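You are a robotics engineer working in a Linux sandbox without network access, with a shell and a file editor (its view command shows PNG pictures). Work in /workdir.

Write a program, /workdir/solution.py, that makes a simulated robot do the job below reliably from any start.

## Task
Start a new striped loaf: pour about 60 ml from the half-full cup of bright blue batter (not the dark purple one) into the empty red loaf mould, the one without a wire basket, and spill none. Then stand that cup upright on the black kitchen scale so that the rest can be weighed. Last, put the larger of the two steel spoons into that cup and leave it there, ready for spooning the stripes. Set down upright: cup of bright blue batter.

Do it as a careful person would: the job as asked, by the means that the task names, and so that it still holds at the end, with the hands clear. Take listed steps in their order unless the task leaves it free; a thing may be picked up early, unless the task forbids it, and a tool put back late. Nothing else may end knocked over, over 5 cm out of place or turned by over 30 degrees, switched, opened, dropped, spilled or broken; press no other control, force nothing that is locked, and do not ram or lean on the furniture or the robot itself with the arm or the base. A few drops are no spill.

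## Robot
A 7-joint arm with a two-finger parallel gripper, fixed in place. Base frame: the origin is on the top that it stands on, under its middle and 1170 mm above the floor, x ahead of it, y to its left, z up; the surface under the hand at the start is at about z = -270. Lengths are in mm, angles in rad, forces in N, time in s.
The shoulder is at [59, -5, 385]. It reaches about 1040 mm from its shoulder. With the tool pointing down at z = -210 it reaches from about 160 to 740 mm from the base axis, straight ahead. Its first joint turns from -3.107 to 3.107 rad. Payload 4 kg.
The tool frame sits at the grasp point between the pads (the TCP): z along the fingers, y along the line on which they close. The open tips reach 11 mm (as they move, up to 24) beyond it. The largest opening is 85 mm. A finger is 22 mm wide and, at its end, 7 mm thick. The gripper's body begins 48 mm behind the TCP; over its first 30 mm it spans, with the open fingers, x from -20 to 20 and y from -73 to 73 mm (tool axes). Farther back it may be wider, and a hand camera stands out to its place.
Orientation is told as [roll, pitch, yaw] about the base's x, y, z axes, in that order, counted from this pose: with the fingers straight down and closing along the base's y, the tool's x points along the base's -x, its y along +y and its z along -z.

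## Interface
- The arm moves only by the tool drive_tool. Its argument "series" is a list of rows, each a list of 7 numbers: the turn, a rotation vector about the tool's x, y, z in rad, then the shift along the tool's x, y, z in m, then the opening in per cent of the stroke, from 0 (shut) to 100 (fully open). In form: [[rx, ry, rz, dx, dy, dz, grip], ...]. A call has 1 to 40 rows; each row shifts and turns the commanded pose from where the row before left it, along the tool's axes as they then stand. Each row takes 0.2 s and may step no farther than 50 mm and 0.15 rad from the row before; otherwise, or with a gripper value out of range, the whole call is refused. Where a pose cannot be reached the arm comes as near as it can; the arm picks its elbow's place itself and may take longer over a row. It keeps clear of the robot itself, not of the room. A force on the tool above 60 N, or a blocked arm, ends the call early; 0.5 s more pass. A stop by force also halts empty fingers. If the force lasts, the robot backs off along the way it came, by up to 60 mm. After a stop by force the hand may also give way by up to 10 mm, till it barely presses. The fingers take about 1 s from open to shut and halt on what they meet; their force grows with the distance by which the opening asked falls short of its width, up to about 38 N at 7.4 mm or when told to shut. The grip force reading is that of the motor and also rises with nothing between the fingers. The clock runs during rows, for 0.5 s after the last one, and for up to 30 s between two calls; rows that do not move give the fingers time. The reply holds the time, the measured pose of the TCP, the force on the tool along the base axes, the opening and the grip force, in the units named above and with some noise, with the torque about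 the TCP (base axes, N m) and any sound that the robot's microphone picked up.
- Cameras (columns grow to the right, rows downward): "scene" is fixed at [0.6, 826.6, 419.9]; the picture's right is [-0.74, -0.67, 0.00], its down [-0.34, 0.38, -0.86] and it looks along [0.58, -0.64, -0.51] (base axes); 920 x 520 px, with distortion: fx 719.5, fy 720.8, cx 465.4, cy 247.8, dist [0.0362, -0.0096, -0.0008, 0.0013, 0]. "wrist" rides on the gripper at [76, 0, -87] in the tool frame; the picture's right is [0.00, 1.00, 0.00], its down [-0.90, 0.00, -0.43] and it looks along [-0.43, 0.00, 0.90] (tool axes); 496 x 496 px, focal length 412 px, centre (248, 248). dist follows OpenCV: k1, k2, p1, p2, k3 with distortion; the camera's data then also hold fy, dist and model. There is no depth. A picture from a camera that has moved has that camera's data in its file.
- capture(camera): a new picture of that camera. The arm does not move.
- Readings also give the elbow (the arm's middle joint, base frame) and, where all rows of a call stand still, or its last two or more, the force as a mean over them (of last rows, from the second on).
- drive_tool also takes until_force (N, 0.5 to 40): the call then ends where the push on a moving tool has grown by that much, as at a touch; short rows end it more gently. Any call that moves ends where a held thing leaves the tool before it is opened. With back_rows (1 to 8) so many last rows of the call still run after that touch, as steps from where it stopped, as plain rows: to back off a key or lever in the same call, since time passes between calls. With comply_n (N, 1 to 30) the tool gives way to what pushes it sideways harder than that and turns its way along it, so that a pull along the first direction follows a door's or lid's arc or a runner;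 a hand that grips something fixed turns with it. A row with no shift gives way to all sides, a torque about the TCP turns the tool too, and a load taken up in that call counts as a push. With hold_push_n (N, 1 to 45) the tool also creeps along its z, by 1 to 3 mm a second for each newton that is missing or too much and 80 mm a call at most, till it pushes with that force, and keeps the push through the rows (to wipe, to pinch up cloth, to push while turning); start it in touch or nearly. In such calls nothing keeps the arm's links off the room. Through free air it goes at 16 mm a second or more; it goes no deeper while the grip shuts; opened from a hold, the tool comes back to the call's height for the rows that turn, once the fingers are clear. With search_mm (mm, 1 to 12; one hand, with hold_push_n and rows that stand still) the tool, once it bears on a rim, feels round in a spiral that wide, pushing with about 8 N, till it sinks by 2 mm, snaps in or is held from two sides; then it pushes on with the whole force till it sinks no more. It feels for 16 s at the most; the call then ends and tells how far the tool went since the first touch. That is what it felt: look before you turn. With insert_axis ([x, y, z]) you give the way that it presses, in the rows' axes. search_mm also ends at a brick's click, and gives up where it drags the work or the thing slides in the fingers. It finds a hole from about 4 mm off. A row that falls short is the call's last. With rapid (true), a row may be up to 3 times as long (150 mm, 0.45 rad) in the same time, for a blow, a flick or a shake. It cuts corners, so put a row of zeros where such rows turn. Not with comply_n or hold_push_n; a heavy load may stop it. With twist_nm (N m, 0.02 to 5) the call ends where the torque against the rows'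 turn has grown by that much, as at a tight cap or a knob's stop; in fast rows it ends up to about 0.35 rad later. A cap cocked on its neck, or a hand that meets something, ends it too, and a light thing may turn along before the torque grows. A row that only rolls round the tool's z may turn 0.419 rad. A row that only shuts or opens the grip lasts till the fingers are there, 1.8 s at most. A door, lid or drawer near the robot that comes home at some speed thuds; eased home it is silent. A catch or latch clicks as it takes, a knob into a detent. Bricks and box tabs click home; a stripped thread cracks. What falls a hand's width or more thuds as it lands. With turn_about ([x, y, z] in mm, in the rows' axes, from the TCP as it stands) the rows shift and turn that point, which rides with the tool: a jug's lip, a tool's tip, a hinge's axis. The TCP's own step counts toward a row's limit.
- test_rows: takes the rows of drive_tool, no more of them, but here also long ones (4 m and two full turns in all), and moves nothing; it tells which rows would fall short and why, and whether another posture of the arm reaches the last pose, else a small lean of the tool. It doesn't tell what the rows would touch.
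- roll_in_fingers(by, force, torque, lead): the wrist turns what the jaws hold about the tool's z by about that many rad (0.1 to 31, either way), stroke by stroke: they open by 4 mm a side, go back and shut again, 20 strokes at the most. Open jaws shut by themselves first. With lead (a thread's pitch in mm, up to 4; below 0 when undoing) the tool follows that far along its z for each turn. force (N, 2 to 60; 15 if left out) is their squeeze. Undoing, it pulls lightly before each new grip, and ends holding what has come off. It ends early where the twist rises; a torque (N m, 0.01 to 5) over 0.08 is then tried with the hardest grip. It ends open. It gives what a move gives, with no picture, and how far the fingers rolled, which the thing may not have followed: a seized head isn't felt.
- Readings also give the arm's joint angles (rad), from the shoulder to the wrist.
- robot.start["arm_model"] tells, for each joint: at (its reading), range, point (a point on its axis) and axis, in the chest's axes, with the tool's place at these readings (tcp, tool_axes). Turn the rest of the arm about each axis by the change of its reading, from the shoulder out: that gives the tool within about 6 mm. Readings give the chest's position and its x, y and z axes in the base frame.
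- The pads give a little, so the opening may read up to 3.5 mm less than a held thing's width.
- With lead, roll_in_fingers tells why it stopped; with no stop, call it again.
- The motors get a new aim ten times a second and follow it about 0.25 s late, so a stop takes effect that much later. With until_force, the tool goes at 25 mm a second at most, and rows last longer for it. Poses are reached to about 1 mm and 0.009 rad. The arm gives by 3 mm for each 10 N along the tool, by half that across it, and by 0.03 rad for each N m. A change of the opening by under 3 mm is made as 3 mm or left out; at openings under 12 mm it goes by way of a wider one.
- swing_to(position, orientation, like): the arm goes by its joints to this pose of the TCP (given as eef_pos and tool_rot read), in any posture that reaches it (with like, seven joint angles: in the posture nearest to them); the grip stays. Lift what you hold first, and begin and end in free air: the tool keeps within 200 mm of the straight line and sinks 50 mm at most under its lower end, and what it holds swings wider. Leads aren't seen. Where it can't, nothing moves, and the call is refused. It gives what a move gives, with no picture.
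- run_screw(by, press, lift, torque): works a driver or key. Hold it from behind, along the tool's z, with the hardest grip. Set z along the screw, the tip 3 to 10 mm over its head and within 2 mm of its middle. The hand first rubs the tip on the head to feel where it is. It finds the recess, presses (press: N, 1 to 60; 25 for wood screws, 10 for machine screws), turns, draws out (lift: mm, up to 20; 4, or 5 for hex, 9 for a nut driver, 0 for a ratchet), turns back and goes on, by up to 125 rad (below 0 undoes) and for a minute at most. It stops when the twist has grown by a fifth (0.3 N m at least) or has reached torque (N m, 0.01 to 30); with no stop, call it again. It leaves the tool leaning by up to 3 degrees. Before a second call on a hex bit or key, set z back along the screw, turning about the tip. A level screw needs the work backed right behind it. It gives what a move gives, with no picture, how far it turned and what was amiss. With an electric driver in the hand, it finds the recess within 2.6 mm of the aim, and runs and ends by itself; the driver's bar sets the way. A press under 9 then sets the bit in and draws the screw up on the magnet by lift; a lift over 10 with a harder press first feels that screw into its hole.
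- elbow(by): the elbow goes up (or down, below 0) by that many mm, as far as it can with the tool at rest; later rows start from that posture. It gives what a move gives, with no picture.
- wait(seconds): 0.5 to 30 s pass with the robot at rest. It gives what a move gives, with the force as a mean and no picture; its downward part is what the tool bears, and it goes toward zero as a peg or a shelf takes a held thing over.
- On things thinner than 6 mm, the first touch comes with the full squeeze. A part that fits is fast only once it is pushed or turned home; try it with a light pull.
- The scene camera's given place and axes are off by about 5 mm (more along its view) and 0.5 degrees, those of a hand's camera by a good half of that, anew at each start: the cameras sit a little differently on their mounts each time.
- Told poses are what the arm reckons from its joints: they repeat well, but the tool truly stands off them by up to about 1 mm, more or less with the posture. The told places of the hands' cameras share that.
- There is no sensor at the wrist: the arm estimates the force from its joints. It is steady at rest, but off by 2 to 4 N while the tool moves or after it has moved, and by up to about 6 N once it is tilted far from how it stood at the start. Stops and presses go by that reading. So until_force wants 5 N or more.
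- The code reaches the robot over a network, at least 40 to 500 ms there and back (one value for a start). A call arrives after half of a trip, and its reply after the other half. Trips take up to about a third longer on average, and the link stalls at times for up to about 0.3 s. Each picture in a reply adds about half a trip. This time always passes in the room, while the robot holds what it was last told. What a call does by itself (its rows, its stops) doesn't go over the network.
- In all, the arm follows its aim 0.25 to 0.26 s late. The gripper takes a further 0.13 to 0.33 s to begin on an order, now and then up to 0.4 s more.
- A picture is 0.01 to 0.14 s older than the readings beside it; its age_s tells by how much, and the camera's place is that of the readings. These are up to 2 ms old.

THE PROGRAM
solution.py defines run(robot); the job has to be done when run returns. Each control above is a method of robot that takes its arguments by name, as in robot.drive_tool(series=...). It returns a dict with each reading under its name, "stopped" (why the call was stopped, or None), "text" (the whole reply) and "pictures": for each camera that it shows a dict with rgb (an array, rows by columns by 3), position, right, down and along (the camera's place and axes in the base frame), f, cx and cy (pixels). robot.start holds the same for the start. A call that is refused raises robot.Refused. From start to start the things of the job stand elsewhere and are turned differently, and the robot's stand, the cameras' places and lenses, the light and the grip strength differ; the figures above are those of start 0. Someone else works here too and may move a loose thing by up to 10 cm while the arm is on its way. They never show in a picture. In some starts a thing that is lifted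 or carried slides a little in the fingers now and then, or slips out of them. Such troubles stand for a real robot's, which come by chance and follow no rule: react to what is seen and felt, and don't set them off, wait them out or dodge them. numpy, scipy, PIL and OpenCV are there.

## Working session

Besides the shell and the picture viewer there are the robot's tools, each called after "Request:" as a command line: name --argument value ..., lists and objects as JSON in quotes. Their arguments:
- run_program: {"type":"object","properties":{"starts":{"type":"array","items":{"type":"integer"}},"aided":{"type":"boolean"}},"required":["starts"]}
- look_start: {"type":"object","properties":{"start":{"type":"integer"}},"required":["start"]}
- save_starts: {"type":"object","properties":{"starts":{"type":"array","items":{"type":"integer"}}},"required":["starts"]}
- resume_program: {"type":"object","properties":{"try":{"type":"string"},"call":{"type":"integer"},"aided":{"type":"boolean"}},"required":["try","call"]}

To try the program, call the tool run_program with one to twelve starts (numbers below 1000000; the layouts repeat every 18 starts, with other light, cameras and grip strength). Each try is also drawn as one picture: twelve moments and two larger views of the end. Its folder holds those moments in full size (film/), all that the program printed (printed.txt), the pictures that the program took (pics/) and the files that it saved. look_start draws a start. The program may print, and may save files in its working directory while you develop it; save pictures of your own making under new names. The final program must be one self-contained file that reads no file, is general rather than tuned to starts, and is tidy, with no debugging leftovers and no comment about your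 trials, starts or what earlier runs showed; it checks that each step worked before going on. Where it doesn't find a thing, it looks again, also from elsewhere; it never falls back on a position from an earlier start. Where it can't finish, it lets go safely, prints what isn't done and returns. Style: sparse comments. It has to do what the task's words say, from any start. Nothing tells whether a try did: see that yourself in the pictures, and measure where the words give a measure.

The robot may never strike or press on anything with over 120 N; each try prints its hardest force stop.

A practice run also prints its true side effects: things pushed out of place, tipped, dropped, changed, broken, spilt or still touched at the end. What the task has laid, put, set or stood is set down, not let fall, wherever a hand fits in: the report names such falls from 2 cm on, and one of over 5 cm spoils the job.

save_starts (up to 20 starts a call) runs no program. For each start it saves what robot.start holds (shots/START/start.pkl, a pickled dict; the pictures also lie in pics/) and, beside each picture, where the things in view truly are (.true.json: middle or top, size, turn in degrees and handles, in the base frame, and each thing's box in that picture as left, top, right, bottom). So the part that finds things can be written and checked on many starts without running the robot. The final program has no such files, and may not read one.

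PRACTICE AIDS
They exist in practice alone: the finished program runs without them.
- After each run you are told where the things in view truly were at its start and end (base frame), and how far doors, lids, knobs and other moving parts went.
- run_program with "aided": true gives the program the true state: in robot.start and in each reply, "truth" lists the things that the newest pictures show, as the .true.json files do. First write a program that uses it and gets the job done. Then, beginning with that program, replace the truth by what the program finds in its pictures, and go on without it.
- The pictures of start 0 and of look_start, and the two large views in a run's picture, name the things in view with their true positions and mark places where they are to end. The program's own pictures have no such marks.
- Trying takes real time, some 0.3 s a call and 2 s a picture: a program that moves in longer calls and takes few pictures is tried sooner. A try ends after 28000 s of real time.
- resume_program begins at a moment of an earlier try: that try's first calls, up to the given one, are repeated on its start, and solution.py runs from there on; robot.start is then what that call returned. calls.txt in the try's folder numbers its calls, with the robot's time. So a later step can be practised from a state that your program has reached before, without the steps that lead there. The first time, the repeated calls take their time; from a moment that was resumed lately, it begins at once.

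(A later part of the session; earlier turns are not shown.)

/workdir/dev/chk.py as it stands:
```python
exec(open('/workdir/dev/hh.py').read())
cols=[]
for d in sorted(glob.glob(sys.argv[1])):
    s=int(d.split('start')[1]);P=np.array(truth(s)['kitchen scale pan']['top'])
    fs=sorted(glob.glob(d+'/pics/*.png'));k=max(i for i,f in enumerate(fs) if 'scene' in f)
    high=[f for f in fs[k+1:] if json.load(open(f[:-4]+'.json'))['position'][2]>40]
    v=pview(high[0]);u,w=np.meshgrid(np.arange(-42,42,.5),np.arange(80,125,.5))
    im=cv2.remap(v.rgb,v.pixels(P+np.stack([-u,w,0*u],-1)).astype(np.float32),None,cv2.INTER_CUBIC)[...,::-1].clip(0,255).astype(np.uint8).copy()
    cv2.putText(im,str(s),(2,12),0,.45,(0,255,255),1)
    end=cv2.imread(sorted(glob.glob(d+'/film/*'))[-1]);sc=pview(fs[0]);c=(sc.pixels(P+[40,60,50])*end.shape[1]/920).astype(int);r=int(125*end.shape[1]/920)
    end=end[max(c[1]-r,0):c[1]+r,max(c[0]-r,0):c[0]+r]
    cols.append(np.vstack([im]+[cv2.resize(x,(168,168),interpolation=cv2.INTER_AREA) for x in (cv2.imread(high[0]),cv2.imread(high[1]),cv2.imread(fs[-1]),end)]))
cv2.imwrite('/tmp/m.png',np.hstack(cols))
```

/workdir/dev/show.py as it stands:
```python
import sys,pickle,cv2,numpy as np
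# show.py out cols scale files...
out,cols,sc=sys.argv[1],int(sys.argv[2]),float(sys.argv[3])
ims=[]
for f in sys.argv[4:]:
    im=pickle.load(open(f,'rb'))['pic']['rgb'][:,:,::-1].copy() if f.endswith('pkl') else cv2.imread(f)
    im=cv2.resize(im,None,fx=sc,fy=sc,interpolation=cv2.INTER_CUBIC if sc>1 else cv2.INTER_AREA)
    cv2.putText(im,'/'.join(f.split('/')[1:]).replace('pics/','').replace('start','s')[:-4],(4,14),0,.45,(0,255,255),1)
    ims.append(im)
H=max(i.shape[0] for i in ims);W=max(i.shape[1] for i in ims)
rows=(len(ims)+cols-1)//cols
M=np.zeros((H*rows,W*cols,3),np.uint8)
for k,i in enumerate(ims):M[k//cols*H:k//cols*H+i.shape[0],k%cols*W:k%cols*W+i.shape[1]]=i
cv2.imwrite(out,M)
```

Request:
run_program --starts '[126,127,128,129,130,131,132,133,134,135]'

```text
start 126: the program ran to its end; ended at 289 s after 153 calls; force stops 0; side effects: none; picture: runs/039_start126/film.png
truly, at the start (base frame, mm): cup of blue batter middle [441.0, 386.0, -220.0], turned -55.0 degrees; empty loaf mould middle [711.0, 326.0, -222.0], turned 172.0 degrees; kitchen scale pan top [420.0, 182.0, -251.0], turned 180.0 degrees; spoon middle [688.0, 529.0, -261.0], turned -154.0 degrees; lid middle [390.0, 20.0, -161.0], turned 170.0 degrees; kitchen scale tare button middle [365.0, 286.0, -251.0], slid to -0.0 (shut 0.0, open 2.0); kitchen scale middle [420.0, 200.0, -260.0], turned 180.0 degrees; bottle of patchouli oil middle [390.0, 20.0, -213.0], turned 170.0 degrees; swirl stick middle [275.0, 220.0, -267.0], turned -89.0 degrees; empty mixing cup middle [175.0, 280.0, -220.0], turned 180.0 degrees; teaspoon middle [485.0, 79.0, -263.0], turned -99.0 degrees; alcohol spray trigger middle [454.0, -150.0, -90.0], turned to -0.0 degrees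 (shut 0.0, open 20.0)
truly, at the end (base frame, mm): cup of blue batter middle [420.0, 189.0, -201.0], turned -94.0 degrees; empty loaf mould middle [711.0, 326.0, -222.0], turned 172.0 degrees; kitchen scale pan top [420.0, 182.0, -251.0], turned 180.0 degrees; spoon middle [447.0, 168.0, -162.0], turned 143.0 degrees; lid middle [390.0, 20.0, -161.0], turned 170.0 degrees; kitchen scale middle [420.0, 200.0, -260.0], turned 180.0 degrees; kitchen scale tare button middle [365.0, 286.0, -251.0], slid to -0.0 (shut 0.0, open 2.0); bottle of patchouli oil middle [390.0, 20.0, -213.0], turned 170.0 degrees; teaspoon middle [485.0, 79.0, -263.0], turned -100.0 degrees; swirl stick middle [275.0, 220.0, -267.0], turned -89.0 degrees; empty mixing cup middle [175.0, 280.0, -220.0], turned 180.0 degrees; alcohol spray trigger middle [454.0, -150.0, -90.0], turned to -0.0 degrees (shut 0.0, open 20.0); alcohol spray middle [428.0, -135.0, -158.0], turned 150.0 degrees; wire basket middle [752.0, 135.0, -213.0], turned -169.0 degrees; rainbow soap loaf middle [750.0, 134.0, -218.0]; kitchen roll middle [280.0, -150.0, -155.0], turned 180.0 degrees
truly, parts that move: kitchen scale tare button slides from 0 (shut) to 2 (open) mm: -0 at the start, -0 to -0 on the way, -0 at the end; alcohol spray trigger turns from 0 (shut) to 20 (open) degrees: -0 at the start, -0 to -0 on the way, -0 at the end; microwave door turns from 0 (shut) to 100 (open) degrees: 0 at the start, 0 to 0 on the way, 0 at the end; microwave turntable turns from 0 (shut) to 90 (open) degrees: 0 at the start, 0 to 0 on the way, 0 at the end
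Done.

start 127: the program ran to its end; ended at 343 s after 148 calls; force stops 0; side effects: none; picture: runs/039_start127/film.png
truly, at the start (base frame, mm): cup of blue batter middle [450.0, 420.0, -220.0], turned 180.0 degrees; empty loaf mould middle [700.0, 420.0, -222.0], turned 180.0 degrees; kitchen scale pan top [370.0, 232.0, -251.0], turned 180.0 degrees; spoon middle [460.0, 571.0, -261.0], turned -88.0 degrees; empty mixing cup middle [125.0, 330.0, -220.0], turned 180.0 degrees; microwave door middle [-34.0, 192.0, -129.0], turned to 0.0 degrees (shut 0.0, open 100.0)
truly, at the end (base frame, mm): cup of blue batter middle [374.0, 238.0, -201.0], turned 129.0 degrees; empty loaf mould middle [700.0, 420.0, -222.0], turned 180.0 degrees; kitchen scale pan top [370.0, 232.0, -251.0], turned 180.0 degrees; spoon middle [400.0, 225.0, -167.0], turned 155.0 degrees; lid middle [340.0, 70.0, -161.0], turned 170.0 degrees; kitchen scale middle [370.0, 250.0, -260.0], turned 180.0 degrees; kitchen scale tare button middle [315.0, 336.0, -251.0], slid to -0.0 (shut 0.0, open 2.0); bottle of patchouli oil middle [340.0, 70.0, -213.0], turned 170.0 degrees; teaspoon middle [435.0, 129.0, -263.0], turned -100.0 degrees; swirl stick middle [225.0, 270.0, -267.0], turned -89.0 degrees; empty mixing cup middle [125.0, 330.0, -220.0], turned 180.0 degrees; alcohol spray trigger middle [404.0, -100.0, -90.0], turned to -0.0 degrees (shut 0.0, open 20.0); alcohol spray middle [378.0, -85.0, -158.0], turned 150.0 degrees; wire basket middle [702.0, 185.0, -213.0], turned -169.0 degrees; rainbow soap loaf middle [700.0, 184.0, -218.0]; loaf mould middle [700.0, 185.0, -217.0], turned -169.0 degrees
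truly, parts that move: microwave door turns from 0 (shut) to 100 (open) degrees: 0 at the start, 0 to 0 on the way, 0 at the end; microwave power dial turns from 0 (shut) to 180 (open) degrees: 180 at the start, 180 to 180 on the way, 180 at the end; kitchen scale tare button slides from 0 (shut) to 2 (open) mm: -0 at the start, -0 to -0 on the way, -0 at the end; alcohol spray trigger turns from 0 (shut) to 20 (open) degrees: -0 at the start, -0 to -0 on the way, -0 at the end
Trying again: the spoon is no longer where it lay.
Done.

start 128: the program ran to its end; ended at 212 s after 107 calls; force stops 0; side effects: none; picture: runs/039_start128/film.png
truly, at the start (base frame, mm): cup of blue batter middle [500.0, 370.0, -220.0], turned 180.0 degrees; empty loaf mould middle [746.0, 334.0, -222.0], turned 171.0 degrees; kitchen scale pan top [420.0, 182.0, -251.0], turned 180.0 degrees; spoon middle [655.0, 520.0, -261.0], turned 16.0 degrees; lid middle [390.0, 20.0, -161.0], turned 170.0 degrees; kitchen scale middle [420.0, 200.0, -260.0], turned 180.0 degrees; kitchen scale tare button middle [365.0, 286.0, -251.0], slid to -0.0 (shut 0.0, open 2.0); bottle of patchouli oil middle [390.0, 20.0, -213.0], turned 170.0 degrees; swirl stick middle [275.0, 220.0, -267.0], turned -89.0 degrees; teaspoon middle [485.0, 80.0, -263.0], turned -99.0 degrees; alcohol spray trigger middle [454.0, -150.0, -90.0], turned to -0.0 degrees (shut 0.0, open 20.0); empty mixing cup middle [175.0, 280.0, -220.0], turned 180.0 degrees
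truly, at the end (base frame, mm): cup of blue batter middle [418.0, 186.0, -201.0], turned 132.0 degrees; empty loaf mould middle [746.0, 334.0, -222.0], turned 171.0 degrees; kitchen scale pan top [420.0, 182.0, -251.0], turned 180.0 degrees; spoon middle [446.0, 165.0, -162.0], turned 144.0 degrees; lid middle [390.0, 20.0, -161.0], turned 170.0 degrees; kitchen scale middle [420.0, 200.0, -260.0], turned 180.0 degrees; kitchen scale tare button middle [365.0, 286.0, -251.0], slid to -0.0 (shut 0.0, open 2.0); bottle of patchouli oil middle [390.0, 20.0, -213.0], turned 170.0 degrees; teaspoon middle [485.0, 79.0, -263.0], turned -100.0 degrees; swirl stick middle [275.0, 220.0, -267.0], turned -89.0 degrees; empty mixing cup middle [175.0, 280.0, -220.0], turned 180.0 degrees; alcohol spray middle [428.0, -135.0, -158.0], turned 150.0 degrees; kitchen roll middle [280.0, -150.0, -155.0], turned 180.0 degrees; wire basket middle [752.0, 136.0, -213.0], turned -169.0 degrees; rainbow soap loaf middle [750.0, 135.0, -218.0]; loaf mould middle [750.0, 135.0, -217.0], turned -169.0 degrees
truly, parts that move: kitchen scale tare button slides from 0 (shut) to 2 (open) mm: -0 at the start, -0 to -0 on the way, -0 at the end; alcohol spray trigger turns from 0 (shut) to 20 (open) degrees: -0 at the start, -0 to -0 on the way, -0 at the end; microwave door turns from 0 (shut) to 100 (open) degrees: 0 at the start, 0 to 0 on the way, 0 at the end; microwave turntable turns from 0 (shut) to 90 (open) degrees: 0 at the start, 0 to 0 on the way, 0 at the end
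Done.

start 129: the program ran to its end; ended at 366 s after 176 calls; force stops 0; side effects: none; picture: runs/039_start129/film.png
truly, at the start (base frame, mm): cup of blue batter middle [500.0, 370.0, -220.0], turned 180.0 degrees; empty loaf mould middle [719.0, 382.0, -222.0], turned -13.0 degrees; kitchen scale pan top [420.0, 182.0, -251.0], turned 180.0 degrees; spoon middle [631.0, 547.0, -261.0], turned 20.0 degrees; lid middle [390.0, 20.0, -161.0], turned 170.0 degrees; alcohol spray trigger middle [454.0, -150.0, -90.0], turned to -0.0 degrees (shut 0.0, open 20.0); bottle of patchouli oil middle [390.0, 20.0, -213.0], turned 170.0 degrees; alcohol spray middle [428.0, -135.0, -158.0], turned 150.0 degrees; teaspoon middle [485.0, 79.0, -263.0], turned -99.0 degrees; kitchen scale middle [420.0, 200.0, -260.0], turned 180.0 degrees; microwave plug middle [355.0, -241.0, -100.0], turned 180.0 degrees; kitchen roll middle [280.0, -150.0, -155.0], turned 180.0 degrees
truly, at the end (base frame, mm): cup of blue batter middle [419.0, 186.0, -201.0], turned 127.0 degrees; empty loaf mould middle [719.0, 382.0, -222.0], turned -13.0 degrees; kitchen scale pan top [420.0, 182.0, -251.0], turned 180.0 degrees; spoon middle [438.0, 167.0, -169.0], turned 137.0 degrees; kitchen scale tare button middle [365.0, 286.0, -251.0], slid to -0.0 (shut 0.0, open 2.0); empty mixing cup middle [175.0, 280.0, -220.0], turned 180.0 degrees; swirl stick middle [275.0, 220.0, -267.0], turned -89.0 degrees; lid middle [390.0, 20.0, -161.0], turned 170.0 degrees; kitchen scale middle [420.0, 200.0, -260.0], turned 180.0 degrees; bottle of patchouli oil middle [390.0, 20.0, -213.0], turned 170.0 degrees; microwave door middle [16.0, 142.0, -129.0], turned to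 0.0 degrees (shut 0.0, open 100.0); teaspoon middle [485.0, 79.0, -263.0], turned -100.0 degrees; kitchen roll middle [280.0, -150.0, -155.0], turned 180.0 degrees; alcohol spray middle [428.0, -135.0, -158.0], turned 150.0 degrees
truly, parts that move: alcohol spray trigger turns from 0 (shut) to 20 (open) degrees: -0 at the start, -0 to -0 on the way, -0 at the end; kitchen scale tare button slides from 0 (shut) to 2 (open) mm: -0 at the start, -0 to -0 on the way, -0 at the end; microwave door turns from 0 (shut) to 100 (open) degrees: 0 at the start, 0 to 0 on the way, 0 at the end; microwave turntable turns from 0 (shut) to 90 (open) degrees: 0 at the start, 0 to 0 on the way, 0 at the end
Trying again: the cup is no longer where it stood.
Done.

start 130: the program ran to its end; ended at 318 s after 144 calls; force stops 0; side effects: none; picture: runs/039_start130/film.png
truly, at the start (base frame, mm): cup of blue batter middle [481.0, 382.0, -220.0], turned -28.0 degrees; empty loaf mould middle [723.0, 317.0, -222.0], turned 8.0 degrees; kitchen scale pan top [420.0, 182.0, -251.0], turned 180.0 degrees; spoon middle [589.0, 546.0, -261.0], turned -13.0 degrees; microwave door middle [16.0, 142.0, -129.0], turned to 0.0 degrees (shut 0.0, open 100.0); empty mixing cup middle [175.0, 280.0, -220.0], turned 180.0 degrees; sponge middle [10.0, 295.0, -254.0]; soap trimming middle [-31.0, 447.0, -266.0], turned -155.0 degrees
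truly, at the end (base frame, mm): cup of blue batter middle [417.0, 185.0, -201.0], turned -71.0 degrees; empty loaf mould middle [723.0, 317.0, -222.0], turned 8.0 degrees; kitchen scale pan top [420.0, 182.0, -251.0], turned 180.0 degrees; spoon middle [444.0, 163.0, -162.0], turned 142.0 degrees; lid middle [390.0, 20.0, -161.0], turned 170.0 degrees; kitchen scale middle [420.0, 200.0, -260.0], turned 180.0 degrees; kitchen scale tare button middle [365.0, 286.0, -251.0], slid to -0.0 (shut 0.0, open 2.0); bottle of patchouli oil middle [390.0, 20.0, -213.0], turned 170.0 degrees; teaspoon middle [485.0, 79.0, -263.0], turned -100.0 degrees; swirl stick middle [275.0, 220.0, -267.0], turned -89.0 degrees; empty mixing cup middle [175.0, 280.0, -220.0], turned 180.0 degrees; alcohol spray trigger middle [454.0, -150.0, -90.0], turned to -0.0 degrees (shut 0.0, open 20.0); alcohol spray middle [428.0, -135.0, -158.0], turned 150.0 degrees; kitchen roll middle [280.0, -150.0, -155.0], turned 180.0 degrees; wire basket middle [752.0, 135.0, -213.0], turned -169.0 degrees; rainbow soap loaf middle [750.0, 134.0, -218.0]
truly, parts that move: microwave door turns from 0 (shut) to 100 (open) degrees: 0 at the start, 0 to 0 on the way, 0 at the end; kitchen scale tare button slides from 0 (shut) to 2 (open) mm: -0 at the start, -0 to -0 on the way, -0 at the end; microwave turntable turns from 0 (shut) to 90 (open) degrees: 0 at the start, 0 to 0 on the way, 0 at the end; alcohol spray trigger turns from 0 (shut) to 20 (open) degrees: -0 at the start, -0 to -0 on the way, -0 at the end; right bench cupboard door turns from 0 (shut) to 108 (open) degrees: 0 at the start, 0 to 0 on the way, 0 at the end
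Trying again: the spoon is no longer where it lay.
Done.

start 131: the program ran to its end; ended at 394 s after 179 calls; force stops 0; side effects: none; picture: runs/039_start131/film.png
truly, at the start (base frame, mm): cup of blue batter middle [427.0, 384.0, -220.0], turned -62.0 degrees; empty loaf mould middle [750.0, 370.0, -222.0], turned 180.0 degrees; kitchen scale pan top [420.0, 182.0, -251.0], turned 180.0 degrees; spoon middle [680.0, 528.0, -261.0], turned -177.0 degrees; lid middle [390.0, 20.0, -161.0], turned 170.0 degrees; kitchen scale tare button middle [365.0, 286.0, -251.0], slid to -0.0 (shut 0.0, open 2.0); kitchen scale middle [420.0, 200.0, -260.0], turned 180.0 degrees; bottle of patchouli oil middle [390.0, 20.0, -213.0], turned 170.0 degrees; swirl stick middle [275.0, 220.0, -267.0], turned -89.0 degrees; empty mixing cup middle [175.0, 280.0, -220.0], turned 180.0 degrees; teaspoon middle [485.0, 80.0, -263.0], turned -99.0 degrees; alcohol spray trigger middle [454.0, -150.0, -90.0], turned to -0.0 degrees (shut 0.0, open 20.0)
truly, at the end (base frame, mm): cup of blue batter middle [422.0, 186.0, -201.0], turned -102.0 degrees; empty loaf mould middle [750.0, 370.0, -222.0], turned -180.0 degrees; kitchen scale pan top [420.0, 182.0, -251.0], turned 180.0 degrees; spoon middle [446.0, 164.0, -164.0], turned 138.0 degrees; lid middle [390.0, 20.0, -161.0], turned 170.0 degrees; kitchen scale middle [420.0, 200.0, -260.0], turned 180.0 degrees; kitchen scale tare button middle [365.0, 286.0, -251.0], slid to -0.0 (shut 0.0, open 2.0); bottle of patchouli oil middle [390.0, 20.0, -213.0], turned 170.0 degrees; teaspoon middle [485.0, 79.0, -263.0], turned -100.0 degrees; swirl stick middle [275.0, 220.0, -267.0], turned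 -89.0 degrees; empty mixing cup middle [175.0, 280.0, -220.0], turned 180.0 degrees; alcohol spray trigger middle [454.0, -150.0, -90.0], turned to -0.0 degrees (shut 0.0, open 20.0); alcohol spray middle [428.0, -135.0, -158.0], turned 150.0 degrees; kitchen roll middle [280.0, -150.0, -155.0], turned 180.0 degrees; wire basket middle [752.0, 136.0, -213.0], turned -169.0 degrees; rainbow soap loaf middle [750.0, 135.0, -218.0]
truly, parts that move: kitchen scale tare button slides from 0 (shut) to 2 (open) mm: -0 at the start, -0 to -0 on the way, -0 at the end; alcohol spray trigger turns from 0 (shut) to 20 (open) degrees: -0 at the start, -0 to -0 on the way, -0 at the end; microwave door turns from 0 (shut) to 100 (open) degrees: 0 at the start, 0 to 0 on the way, 0 at the end; microwave power dial turns from 0 (shut) to 180 (open) degrees: 180 at the start, 180 to 180 on the way, 180 at the end; microwave timer dial turns from 0 (shut) to 300 (open) degrees: 0 at the start, 0 to 0 on the way, 0 at the end; top right drawer unit drawer slides from 0 (shut) to 475 (open) mm: 0 at the start, 0 to 0 on the way, 0 at the end
Trying again: the spoon is no longer where it lay.
Done.

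start 132: the program ran to its end; ended at 322 s after 141 calls; force stops 0; side effects: none; picture: runs/039_start132/film.png
truly, at the start (base frame, mm): cup of blue batter middle [469.0, 373.0, -220.0], turned 88.0 degrees; empty loaf mould middle [750.0, 370.0, -222.0], turned 180.0 degrees; kitchen scale pan top [420.0, 182.0, -251.0], turned 180.0 degrees; spoon middle [586.0, 508.0, -261.0], turned 160.0 degrees; empty mixing cup middle [175.0, 280.0, -220.0], turned 180.0 degrees
truly, at the end (base frame, mm): cup of blue batter middle [419.0, 186.0, -201.0], turned 45.0 degrees; empty loaf mould middle [750.0, 370.0, -222.0], turned -180.0 degrees; kitchen scale pan top [420.0, 182.0, -251.0], turned 180.0 degrees; spoon middle [445.0, 166.0, -165.0], turned 145.0 degrees; lid middle [390.0, 20.0, -161.0], turned 170.0 degrees; kitchen scale middle [420.0, 200.0, -260.0], turned 180.0 degrees; kitchen scale tare button middle [365.0, 286.0, -251.0], slid to -0.0 (shut 0.0, open 2.0); bottle of patchouli oil middle [390.0, 20.0, -213.0], turned 170.0 degrees; teaspoon middle [485.0, 79.0, -263.0], turned -100.0 degrees; swirl stick middle [275.0, 220.0, -267.0], turned -89.0 degrees; empty mixing cup middle [175.0, 280.0, -220.0], turned 180.0 degrees; alcohol spray trigger middle [454.0, -150.0, -90.0], turned to -0.0 degrees (shut 0.0, open 20.0); alcohol spray middle [428.0, -135.0, -158.0], turned 150.0 degrees; wire basket middle [752.0, 136.0, -213.0], turned -169.0 degrees; rainbow soap loaf middle [750.0, 135.0, -218.0]; kitchen roll middle [280.0, -150.0, -155.0], turned 180.0 degrees
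truly, parts that move: kitchen scale tare button slides from 0 (shut) to 2 (open) mm: -0 at the start, -0 to -0 on the way, -0 at the end; microwave door turns from 0 (shut) to 100 (open) degrees: 0 at the start, 0 to 0 on the way, 0 at the end; microwave power dial turns from 0 (shut) to 180 (open) degrees: 180 at the start, 180 to 180 on the way, 180 at the end; microwave timer dial turns from 0 (shut) to 300 (open) degrees: 0 at the start, 0 to 0 on the way, 0 at the end; top right drawer unit drawer slides from 0 (shut) to 475 (open) mm: 0 at the start, 0 to 0 on the way, 0 at the end; alcohol spray trigger turns from 0 (shut) to 20 (open) degrees: -0 at the start, -0 to -0 on the way, -0 at the end
Trying again: the spoon is no longer where it lay.
Done.

start 133: the program ran to its end; ended at 293 s after 127 calls; force stops 0; side effects: none; picture: runs/039_start133/film.png
truly, at the start (base frame, mm): cup of blue batter middle [371.0, 372.0, -220.0], turned -91.0 degrees; empty loaf mould middle [688.0, 372.0, -222.0], turned -5.0 degrees; kitchen scale pan top [370.0, 182.0, -251.0], turned 180.0 degrees; spoon middle [454.0, 527.0, -261.0], turned -118.0 degrees; empty mixing cup middle [125.0, 280.0, -220.0], turned 180.0 degrees
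truly, at the end (base frame, mm): cup of blue batter middle [367.0, 188.0, -201.0], turned -130.0 degrees; empty loaf mould middle [688.0, 372.0, -222.0], turned -5.0 degrees; kitchen scale pan top [370.0, 182.0, -251.0], turned 180.0 degrees; spoon middle [397.0, 169.0, -163.0], turned 150.0 degrees; lid middle [340.0, 20.0, -161.0], turned 170.0 degrees; kitchen scale middle [370.0, 200.0, -260.0], turned 180.0 degrees; kitchen scale tare button middle [315.0, 286.0, -251.0], slid to -0.0 (shut 0.0, open 2.0); bottle of patchouli oil middle [340.0, 20.0, -213.0], turned 170.0 degrees; teaspoon middle [435.0, 79.0, -263.0], turned -100.0 degrees; swirl stick middle [225.0, 220.0, -267.0], turned -89.0 degrees; empty mixing cup middle [125.0, 280.0, -220.0], turned 180.0 degrees; alcohol spray trigger middle [404.0, -150.0, -90.0], turned to -0.0 degrees (shut 0.0, open 20.0); alcohol spray middle [378.0, -135.0, -158.0], turned 150.0 degrees; kitchen roll middle [230.0, -150.0, -155.0], turned 180.0 degrees; wire basket middle [702.0, 135.0, -213.0], turned -169.0 degrees; rainbow soap loaf middle [700.0, 134.0, -218.0]
truly, parts that move: kitchen scale tare button slides from 0 (shut) to 2 (open) mm: -0 at the start, -0 to -0 on the way, -0 at the end; microwave door turns from 0 (shut) to 100 (open) degrees: 0 at the start, 0 to 0 on the way, 0 at the end; alcohol spray trigger turns from 0 (shut) to 20 (open) degrees: -0 at the start, -0 to -0 on the way, -0 at the end
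Done.

start 134: the program ran to its end; ended at 314 s after 157 calls; force stops 0; side effects: swirl stick was pushed out of place; picture: runs/039_start134/film.png
truly, at the start (base frame, mm): cup of blue batter middle [456.0, 434.0, -220.0], turned -147.0 degrees; empty loaf mould middle [700.0, 420.0, -222.0], turned 180.0 degrees; kitchen scale pan top [370.0, 232.0, -251.0], turned 180.0 degrees; spoon middle [447.0, 564.0, -261.0], turned 169.0 degrees; empty mixing cup middle [125.0, 330.0, -220.0], turned 180.0 degrees; kitchen scale tare button middle [315.0, 336.0, -251.0], slid to -0.0 (shut 0.0, open 2.0); swirl stick middle [225.0, 270.0, -267.0], turned -89.0 degrees; microwave door middle [-34.0, 192.0, -129.0], turned to 0.0 degrees (shut 0.0, open 100.0); kitchen scale middle [370.0, 250.0, -260.0], turned 180.0 degrees
truly, at the end (base frame, mm): cup of blue batter middle [373.0, 235.0, -201.0], turned 158.0 degrees; empty loaf mould middle [700.0, 420.0, -222.0], turned 180.0 degrees; kitchen scale pan top [370.0, 232.0, -251.0], turned 180.0 degrees; spoon middle [248.0, 234.0, -256.0], turned 152.0 degrees; kitchen scale tare button middle [315.0, 336.0, -251.0], slid to -0.0 (shut 0.0, open 2.0); empty mixing cup middle [125.0, 330.0, -220.0], turned 180.0 degrees; lid middle [340.0, 70.0, -161.0], turned 170.0 degrees; swirl stick middle [275.0, 291.0, -268.0], turned -86.0 degrees; kitchen scale middle [370.0, 250.0, -260.0], turned 180.0 degrees; bottle of patchouli oil middle [340.0, 70.0, -213.0], turned 170.0 degrees; microwave door middle [-34.0, 192.0, -129.0], turned to 0.0 degrees (shut 0.0, open 100.0); teaspoon middle [435.0, 129.0, -263.0], turned -100.0 degrees; sponge middle [-40.0, 345.0, -254.0]; alcohol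 spray trigger middle [404.0, -100.0, -90.0], turned to -0.0 degrees (shut 0.0, open 20.0); kitchen roll middle [230.0, -100.0, -155.0], turned 180.0 degrees; alcohol spray middle [378.0, -85.0, -158.0], turned 150.0 degrees
truly, parts that move: kitchen scale tare button slides from 0 (shut) to 2 (open) mm: -0 at the start, -0 to -0 on the way, -0 at the end; microwave door turns from 0 (shut) to 100 (open) degrees: 0 at the start, 0 to 0 on the way, 0 at the end; alcohol spray trigger turns from 0 (shut) to 20 (open) degrees: -0 at the start, -0 to -0 on the way, -0 at the end; microwave turntable turns from 0 (shut) to 90 (open) degrees: 0 at the start, 0 to 0 on the way, 0 at the end
Trying again: the arm was stopped: the held thing left the tool; the commanded pose is now the measured one.
Stopping: the large spoon was not found.
Not done: put the large spoon in the cup.

start 135: the program ran to its end; ended at 265 s after 107 calls; force stops 0; side effects: none; picture: runs/039_start135/film.png
truly, at the start (base frame, mm): cup of blue batter middle [500.0, 435.0, -220.0], turned 85.0 degrees; empty loaf mould middle [750.0, 420.0, -222.0], turned 180.0 degrees; kitchen scale pan top [420.0, 232.0, -251.0], turned 180.0 degrees; spoon middle [400.0, 564.0, -261.0], turned 99.0 degrees; lid middle [390.0, 70.0, -161.0], turned 170.0 degrees; kitchen scale tare button middle [365.0, 336.0, -251.0], slid to -0.0 (shut 0.0, open 2.0); empty mixing cup middle [175.0, 330.0, -220.0], turned 180.0 degrees; kitchen scale middle [420.0, 250.0, -260.0], turned 180.0 degrees; swirl stick middle [275.0, 270.0, -267.0], turned -89.0 degrees; bottle of patchouli oil middle [390.0, 70.0, -213.0], turned 170.0 degrees; microwave door middle [16.0, 192.0,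 -129.0], turned to 0.0 degrees (shut 0.0, open 100.0); alcohol spray trigger middle [454.0, -100.0, -90.0], turned to -0.0 degrees (shut 0.0, open 20.0); teaspoon middle [485.0, 129.0, -263.0], turned -99.0 degrees
truly, at the end (base frame, mm): cup of blue batter middle [421.0, 235.0, -201.0], turned 37.0 degrees; empty loaf mould middle [750.0, 420.0, -222.0], turned 180.0 degrees; kitchen scale pan top [420.0, 232.0, -251.0], turned 180.0 degrees; spoon middle [450.0, 216.0, -162.0], turned 147.0 degrees; lid middle [390.0, 70.0, -161.0], turned 170.0 degrees; kitchen scale middle [420.0, 250.0, -260.0], turned 180.0 degrees; kitchen scale tare button middle [365.0, 336.0, -251.0], slid to -0.0 (shut 0.0, open 2.0); bottle of patchouli oil middle [390.0, 70.0, -213.0], turned 170.0 degrees; teaspoon middle [485.0, 129.0, -263.0], turned -100.0 degrees; swirl stick middle [275.0, 270.0, -267.0], turned -89.0 degrees; empty mixing cup middle [175.0, 330.0, -220.0], turned 180.0 degrees; alcohol spray trigger middle [454.0, -100.0, -90.0], turned to -0.0 degrees (shut 0.0, open 20.0); alcohol spray middle [428.0, -85.0, -158.0], turned 150.0 degrees; wire basket middle [752.0, 185.0, -213.0], turned -169.0 degrees; rainbow soap loaf middle [750.0, 184.0, -218.0]; kitchen roll middle [280.0, -100.0, -155.0], turned 180.0 degrees
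truly, parts that move: kitchen scale tare button slides from 0 (shut) to 2 (open) mm: -0 at the start, -0 to -0 on the way, -0 at the end; microwave door turns from 0 (shut) to 100 (open) degrees: 0 at the start, 0 to 0 on the way, 0 at the end; alcohol spray trigger turns from 0 (shut) to 20 (open) degrees: -0 at the start, -0 to -0 on the way, -0 at the end; microwave power dial turns from 0 (shut) to 180 (open) degrees: 180 at the start, 180 to 180 on the way, 180 at the end; microwave turntable turns from 0 (shut) to 90 (open) degrees: 0 at the start, 0 to 0 on the way, 0 at the end; microwave timer dial turns from 0 (shut) to 300 (open) degrees: 0 at the start, 0 to 0 on the way, 0 at the end; top right drawer unit drawer slides from 0 (shut) to 475 (open) mm: 0 at the start, 0 to 0 on the way, 0 at the end
Done.
```

```bash
cd /workdir && cp solution.py old/solution_039.py && tail -50 runs/039_start134/calls.txt | cut -c1-220; ls runs/039_start134/pics | tail -22; python3 dev/chk.py 'runs/039*'
```

```text
107 203.0 s capture
108 205.9 s drive_tool
109 207.5 s drive_tool
110 208.9 s drive_tool
111 211.1 s drive_tool
112 212.1 s drive_tool
113 213.4 s drive_tool
114 214.6 s drive_tool
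115 215.8 s drive_tool
116 217.0 s drive_tool
117 218.2 s drive_tool
118 218.3 s capture
119 223.8 s drive_tool
120 227.0 s swing_to
121 229.6 s swing_to
122 231.6 s drive_tool
123 233.8 s drive_tool
124 235.0 s drive_tool
125 238.1 s swing_to
126 241.1 s swing_to
127 244.0 s swing_to
128 246.9 s swing_to
129 249.9 s swing_to
130 249.9 s capture
131 253.3 s swing_to
132 253.4 s capture
133 258.4 s swing_to
134 258.5 s capture
135 262.9 s swing_to
136 263.0 s capture
137 268.0 s swing_to
138 270.4 s swing_to
139 270.5 s capture
140 275.8 s swing_to
141 278.4 s swing_to
142 278.4 s capture
143 283.5 s swing_to
144 283.6 s capture
145 288.3 s swing_to
146 290.3 s swing_to
147 292.8 s swing_to
148 292.9 s capture
149 298.6 s swing_to
150 302.0 s swing_to
151 304.6 s swing_to
152 304.7 s capture
153 309.4 s swing_to
154 309.4 s capture
155 312.9 s drive_tool
156 313.9 s drive_tool
146_wrist.json
146_wrist.png
160_wrist.json
160_wrist.png
163_wrist.json
163_wrist.png
165_wrist.json
165_wrist.png
167_wrist.json
167_wrist.png
171_wrist.json
171_wrist.png
174_wrist.json
174_wrist.png
177_wrist.json
177_wrist.png
181_wrist.json
181_wrist.png
186_wrist.json
186_wrist.png
188_wrist.json
188_wrist.png
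```

View /workdir/runs/039_start134/film.png

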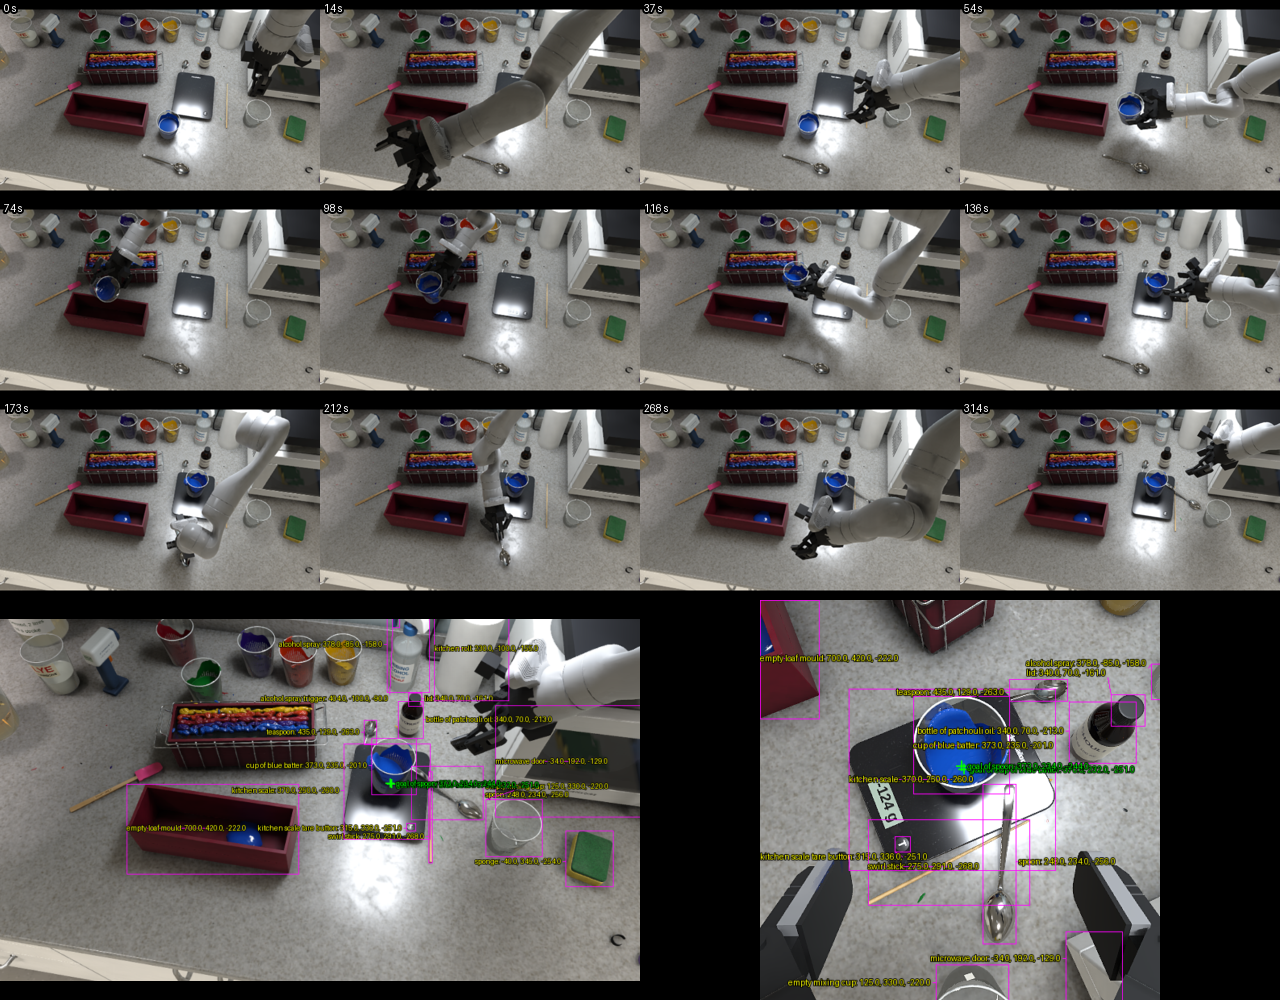

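View /tmp/m.png

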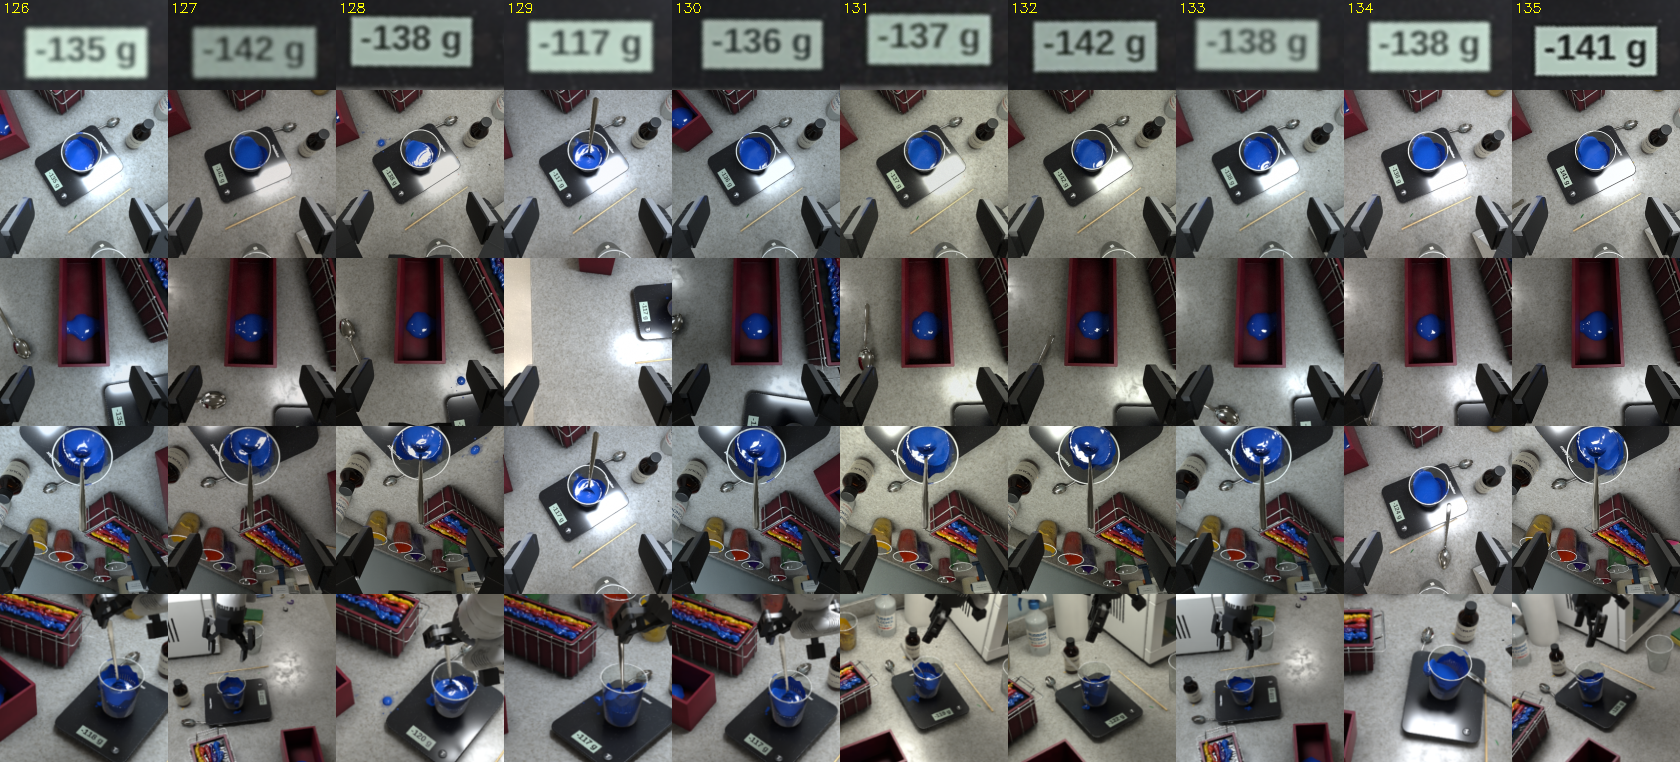

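```bash
cd /workdir && ls runs/039_start129/pics | grep png | tr '\n' ' '; echo; sed -n 100,180p runs/039_start129/calls.txt | tr '\n' ';'; ls runs/039_start134/ runs/039_start134/film; python3 dev/show.py /tmp/a.png 5 0.7 $(ls runs/039_start129/pics/*.png | tail -20)
```

```text
000_scene.png 000_wrist.png 001_scene.png 002_wrist.png 007_wrist.png 011_wrist.png 013_wrist.png 019_wrist.png 021_wrist.png 025_wrist.png 027_wrist.png 031_wrist.png 033_wrist.png 036_wrist.png 039_wrist.png 041_wrist.png 053_scene.png 054_wrist.png 057_wrist.png 062_wrist.png 070_scene.png 076_wrist.png 080_scene.png 082_wrist.png 091_wrist.png 097_wrist.png 099_wrist.png 112_wrist.png 117_wrist.png 129_wrist.png 134_wrist.png 142_wrist.png 150_wrist.png 152_wrist.png 155_wrist.png 157_wrist.png 160_wrist.png 163_wrist.png 165_wrist.png 166_scene.png 169_wrist.png 172_scene.png 174_wrist.png 182_wrist.png 184_wrist.png 186_wrist.png 188_wrist.png 192_wrist.png 195_wrist.png 197_wrist.png 202_wrist.png 206_wrist.png 209_wrist.png 
100 221.9 s drive_tool;101 222.9 s drive_tool;102 223.9 s drive_tool;103 223.9 s capture;104 229.8 s drive_tool;105 232.9 s swing_to;106 235.8 s swing_to;107 235.9 s capture;108 241.8 s drive_tool;109 244.4 s drive_tool;110 248.2 s drive_tool;111 250.2 s drive_tool;112 252.3 s drive_tool;113 254.0 s drive_tool;114 254.1 s capture;115 254.9 s drive_tool;116 255.9 s drive_tool;117 259.1 s swing_to;118 262.3 s swing_to;119 265.4 s swing_to;120 268.5 s swing_to;121 268.6 s capture;122 270.2 s swing_to;123 270.2 s capture;124 273.2 s swing_to;125 275.1 s drive_tool;126 275.2 s capture;127 276.9 s drive_tool;128 276.9 s capture;129 279.5 s drive_tool;130 279.6 s capture;131 280.6 s drive_tool;132 283.0 s drive_tool;133 283.0 s capture;134 284.5 s drive_tool;135 284.6 s capture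;136 285.0 s capture;137 288.0 s drive_tool;138 289.2 s elbow;139 289.2 s capture;140 290.9 s drive_tool;141 291.8 s elbow;142 291.8 s capture;143 295.1 s drive_tool;144 295.2 s capture;145 296.6 s drive_tool;146 298.8 s drive_tool;147 301.4 s drive_tool;148 304.2 s drive_tool;149 305.9 s drive_tool;150 308.9 s swing_to;151 308.9 s capture;152 312.1 s swing_to;153 312.1 s capture;154 317.0 s swing_to;155 317.1 s capture;156 321.7 s swing_to;157 321.8 s capture;158 326.6 s swing_to;159 328.9 s swing_to;160 328.9 s capture;161 334.4 s swing_to;162 336.9 s swing_to;163 337.0 s capture;164 341.5 s swing_to;165 341.5 s capture;166 346.2 s swing_to;167 348.2 s swing_to;168 350.7 s swing_to;169 350.8 s capture;170 356.1 s swing_to;171 358.7 s swing_to;172 361.3 s swing_to;173 361.4 s capture;174 365.6 s swing_to;175 365.7 s capture;runs/039_start134/:
calls.txt
film
film.png
pics
printed.txt
solution.py

runs/039_start134/film:
00_0s.png
01_14s.png
02_37s.png
03_54s.png
04_74s.png
05_98s.png
06_116s.png
07_136s.png
08_173s.png
09_212s.png
10_268s.png
11_314s.png
```

View /tmp/a.png

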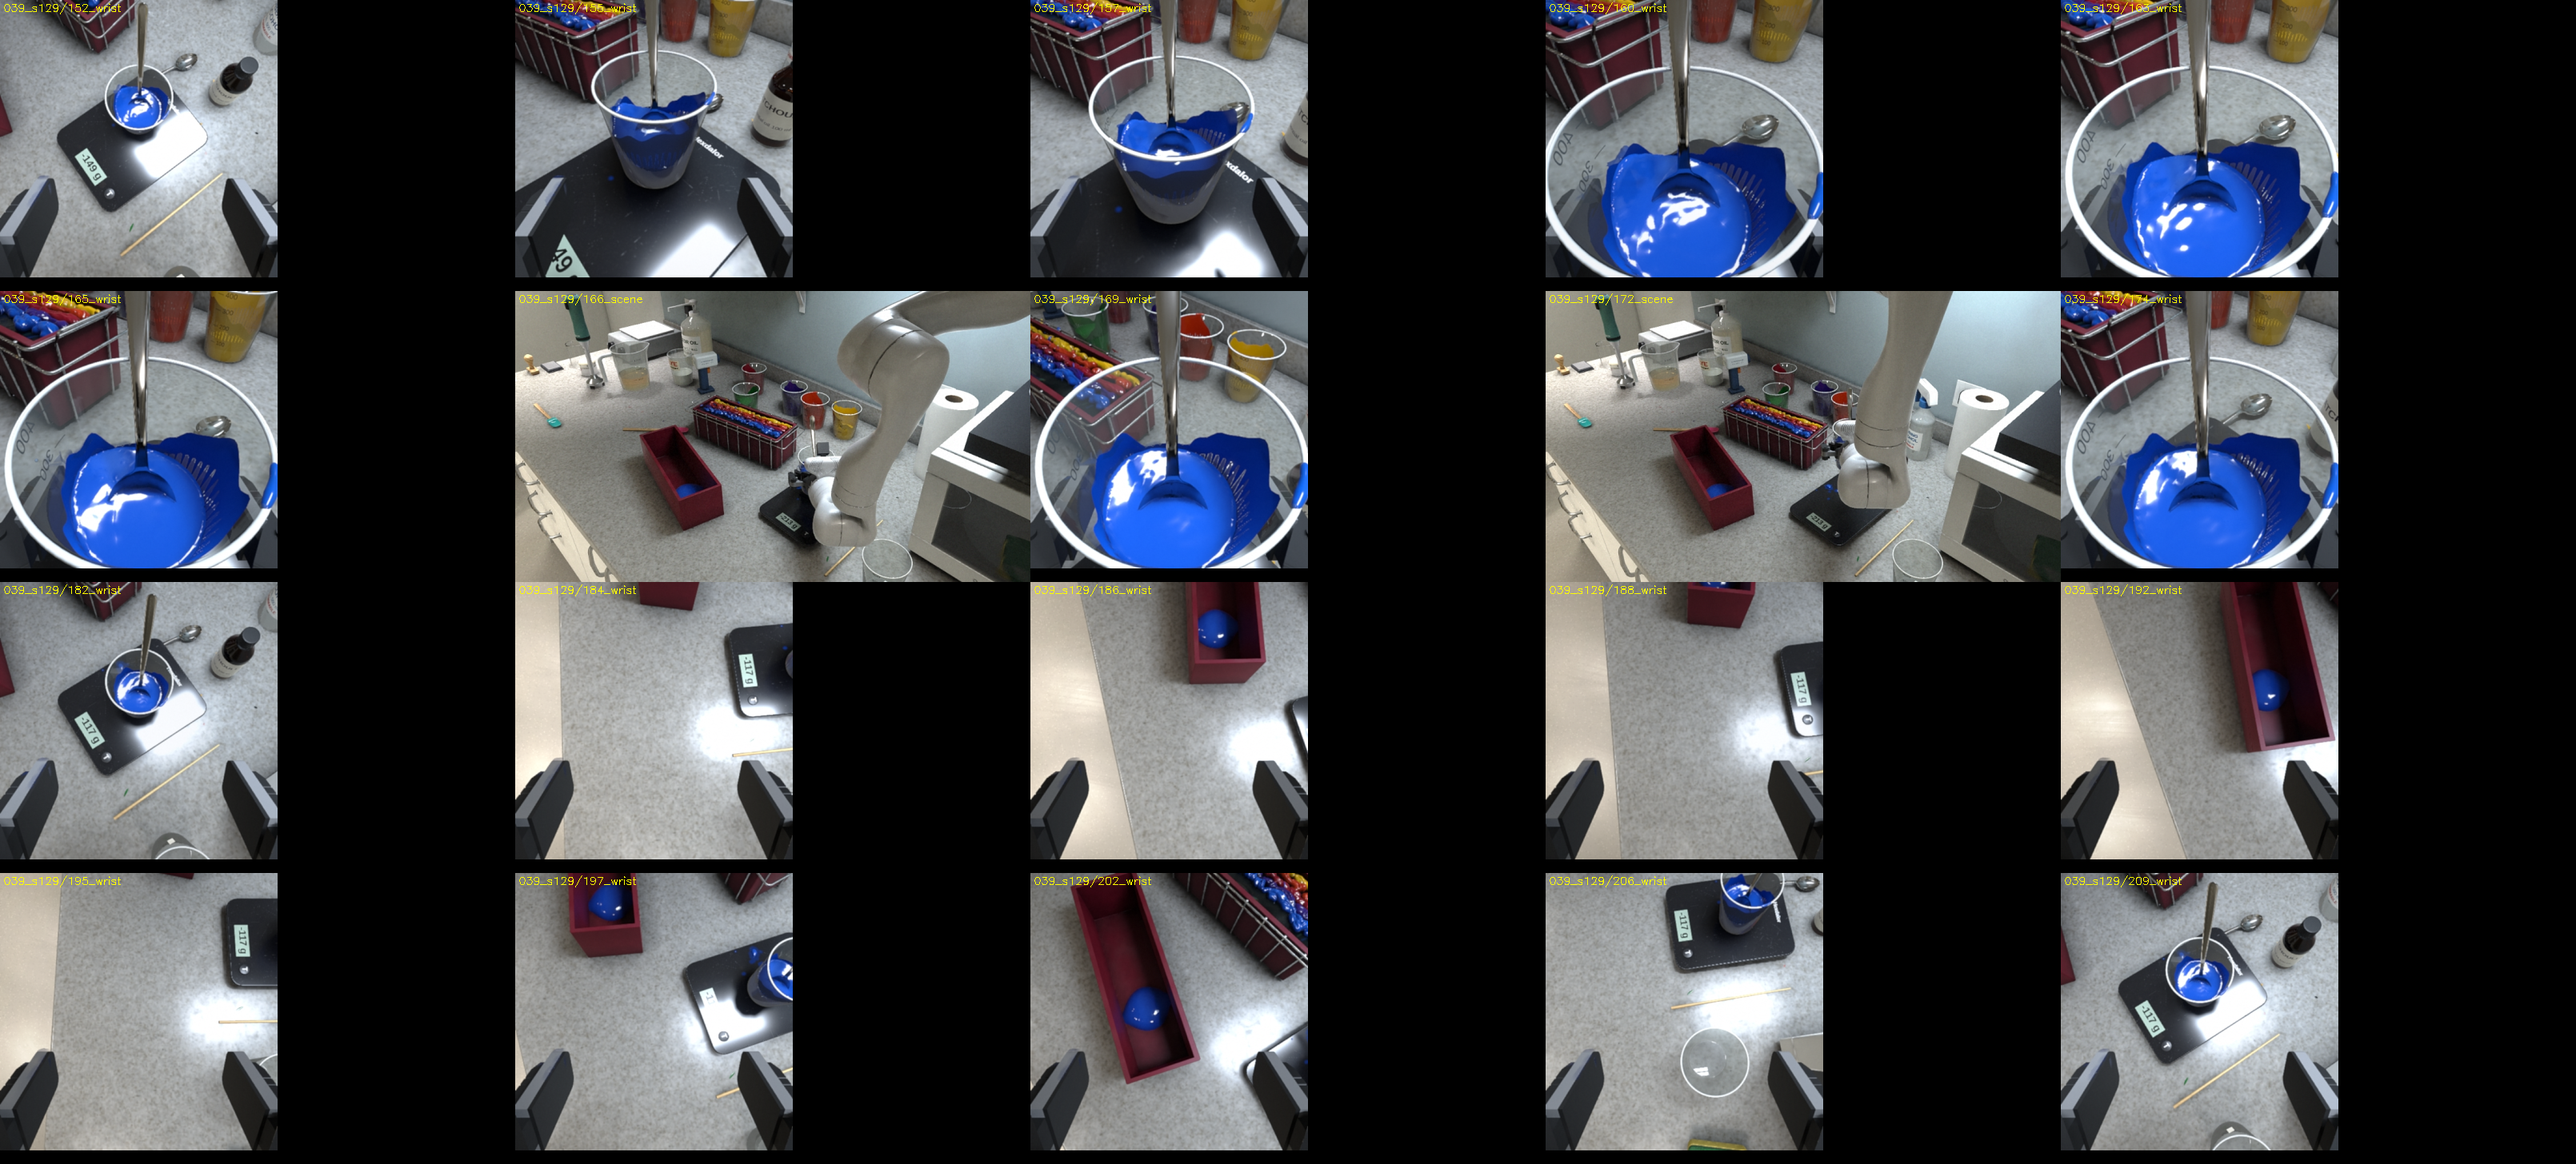

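```bash
cd /workdir && python3 dev/show.py /tmp/a.png 4 1 runs/039_start129/pics/{091,134,142,150}_wrist.png $(ls runs/039_start134/pics/*.png | tail -14 | head -4) && ls runs/039_start134/pics/*.png | tail -14 | head -4
```

```text
runs/039_start134/pics/106_wrist.png
runs/039_start134/pics/125_wrist.png
runs/039_start134/pics/134_wrist.png
runs/039_start134/pics/146_wrist.png
```

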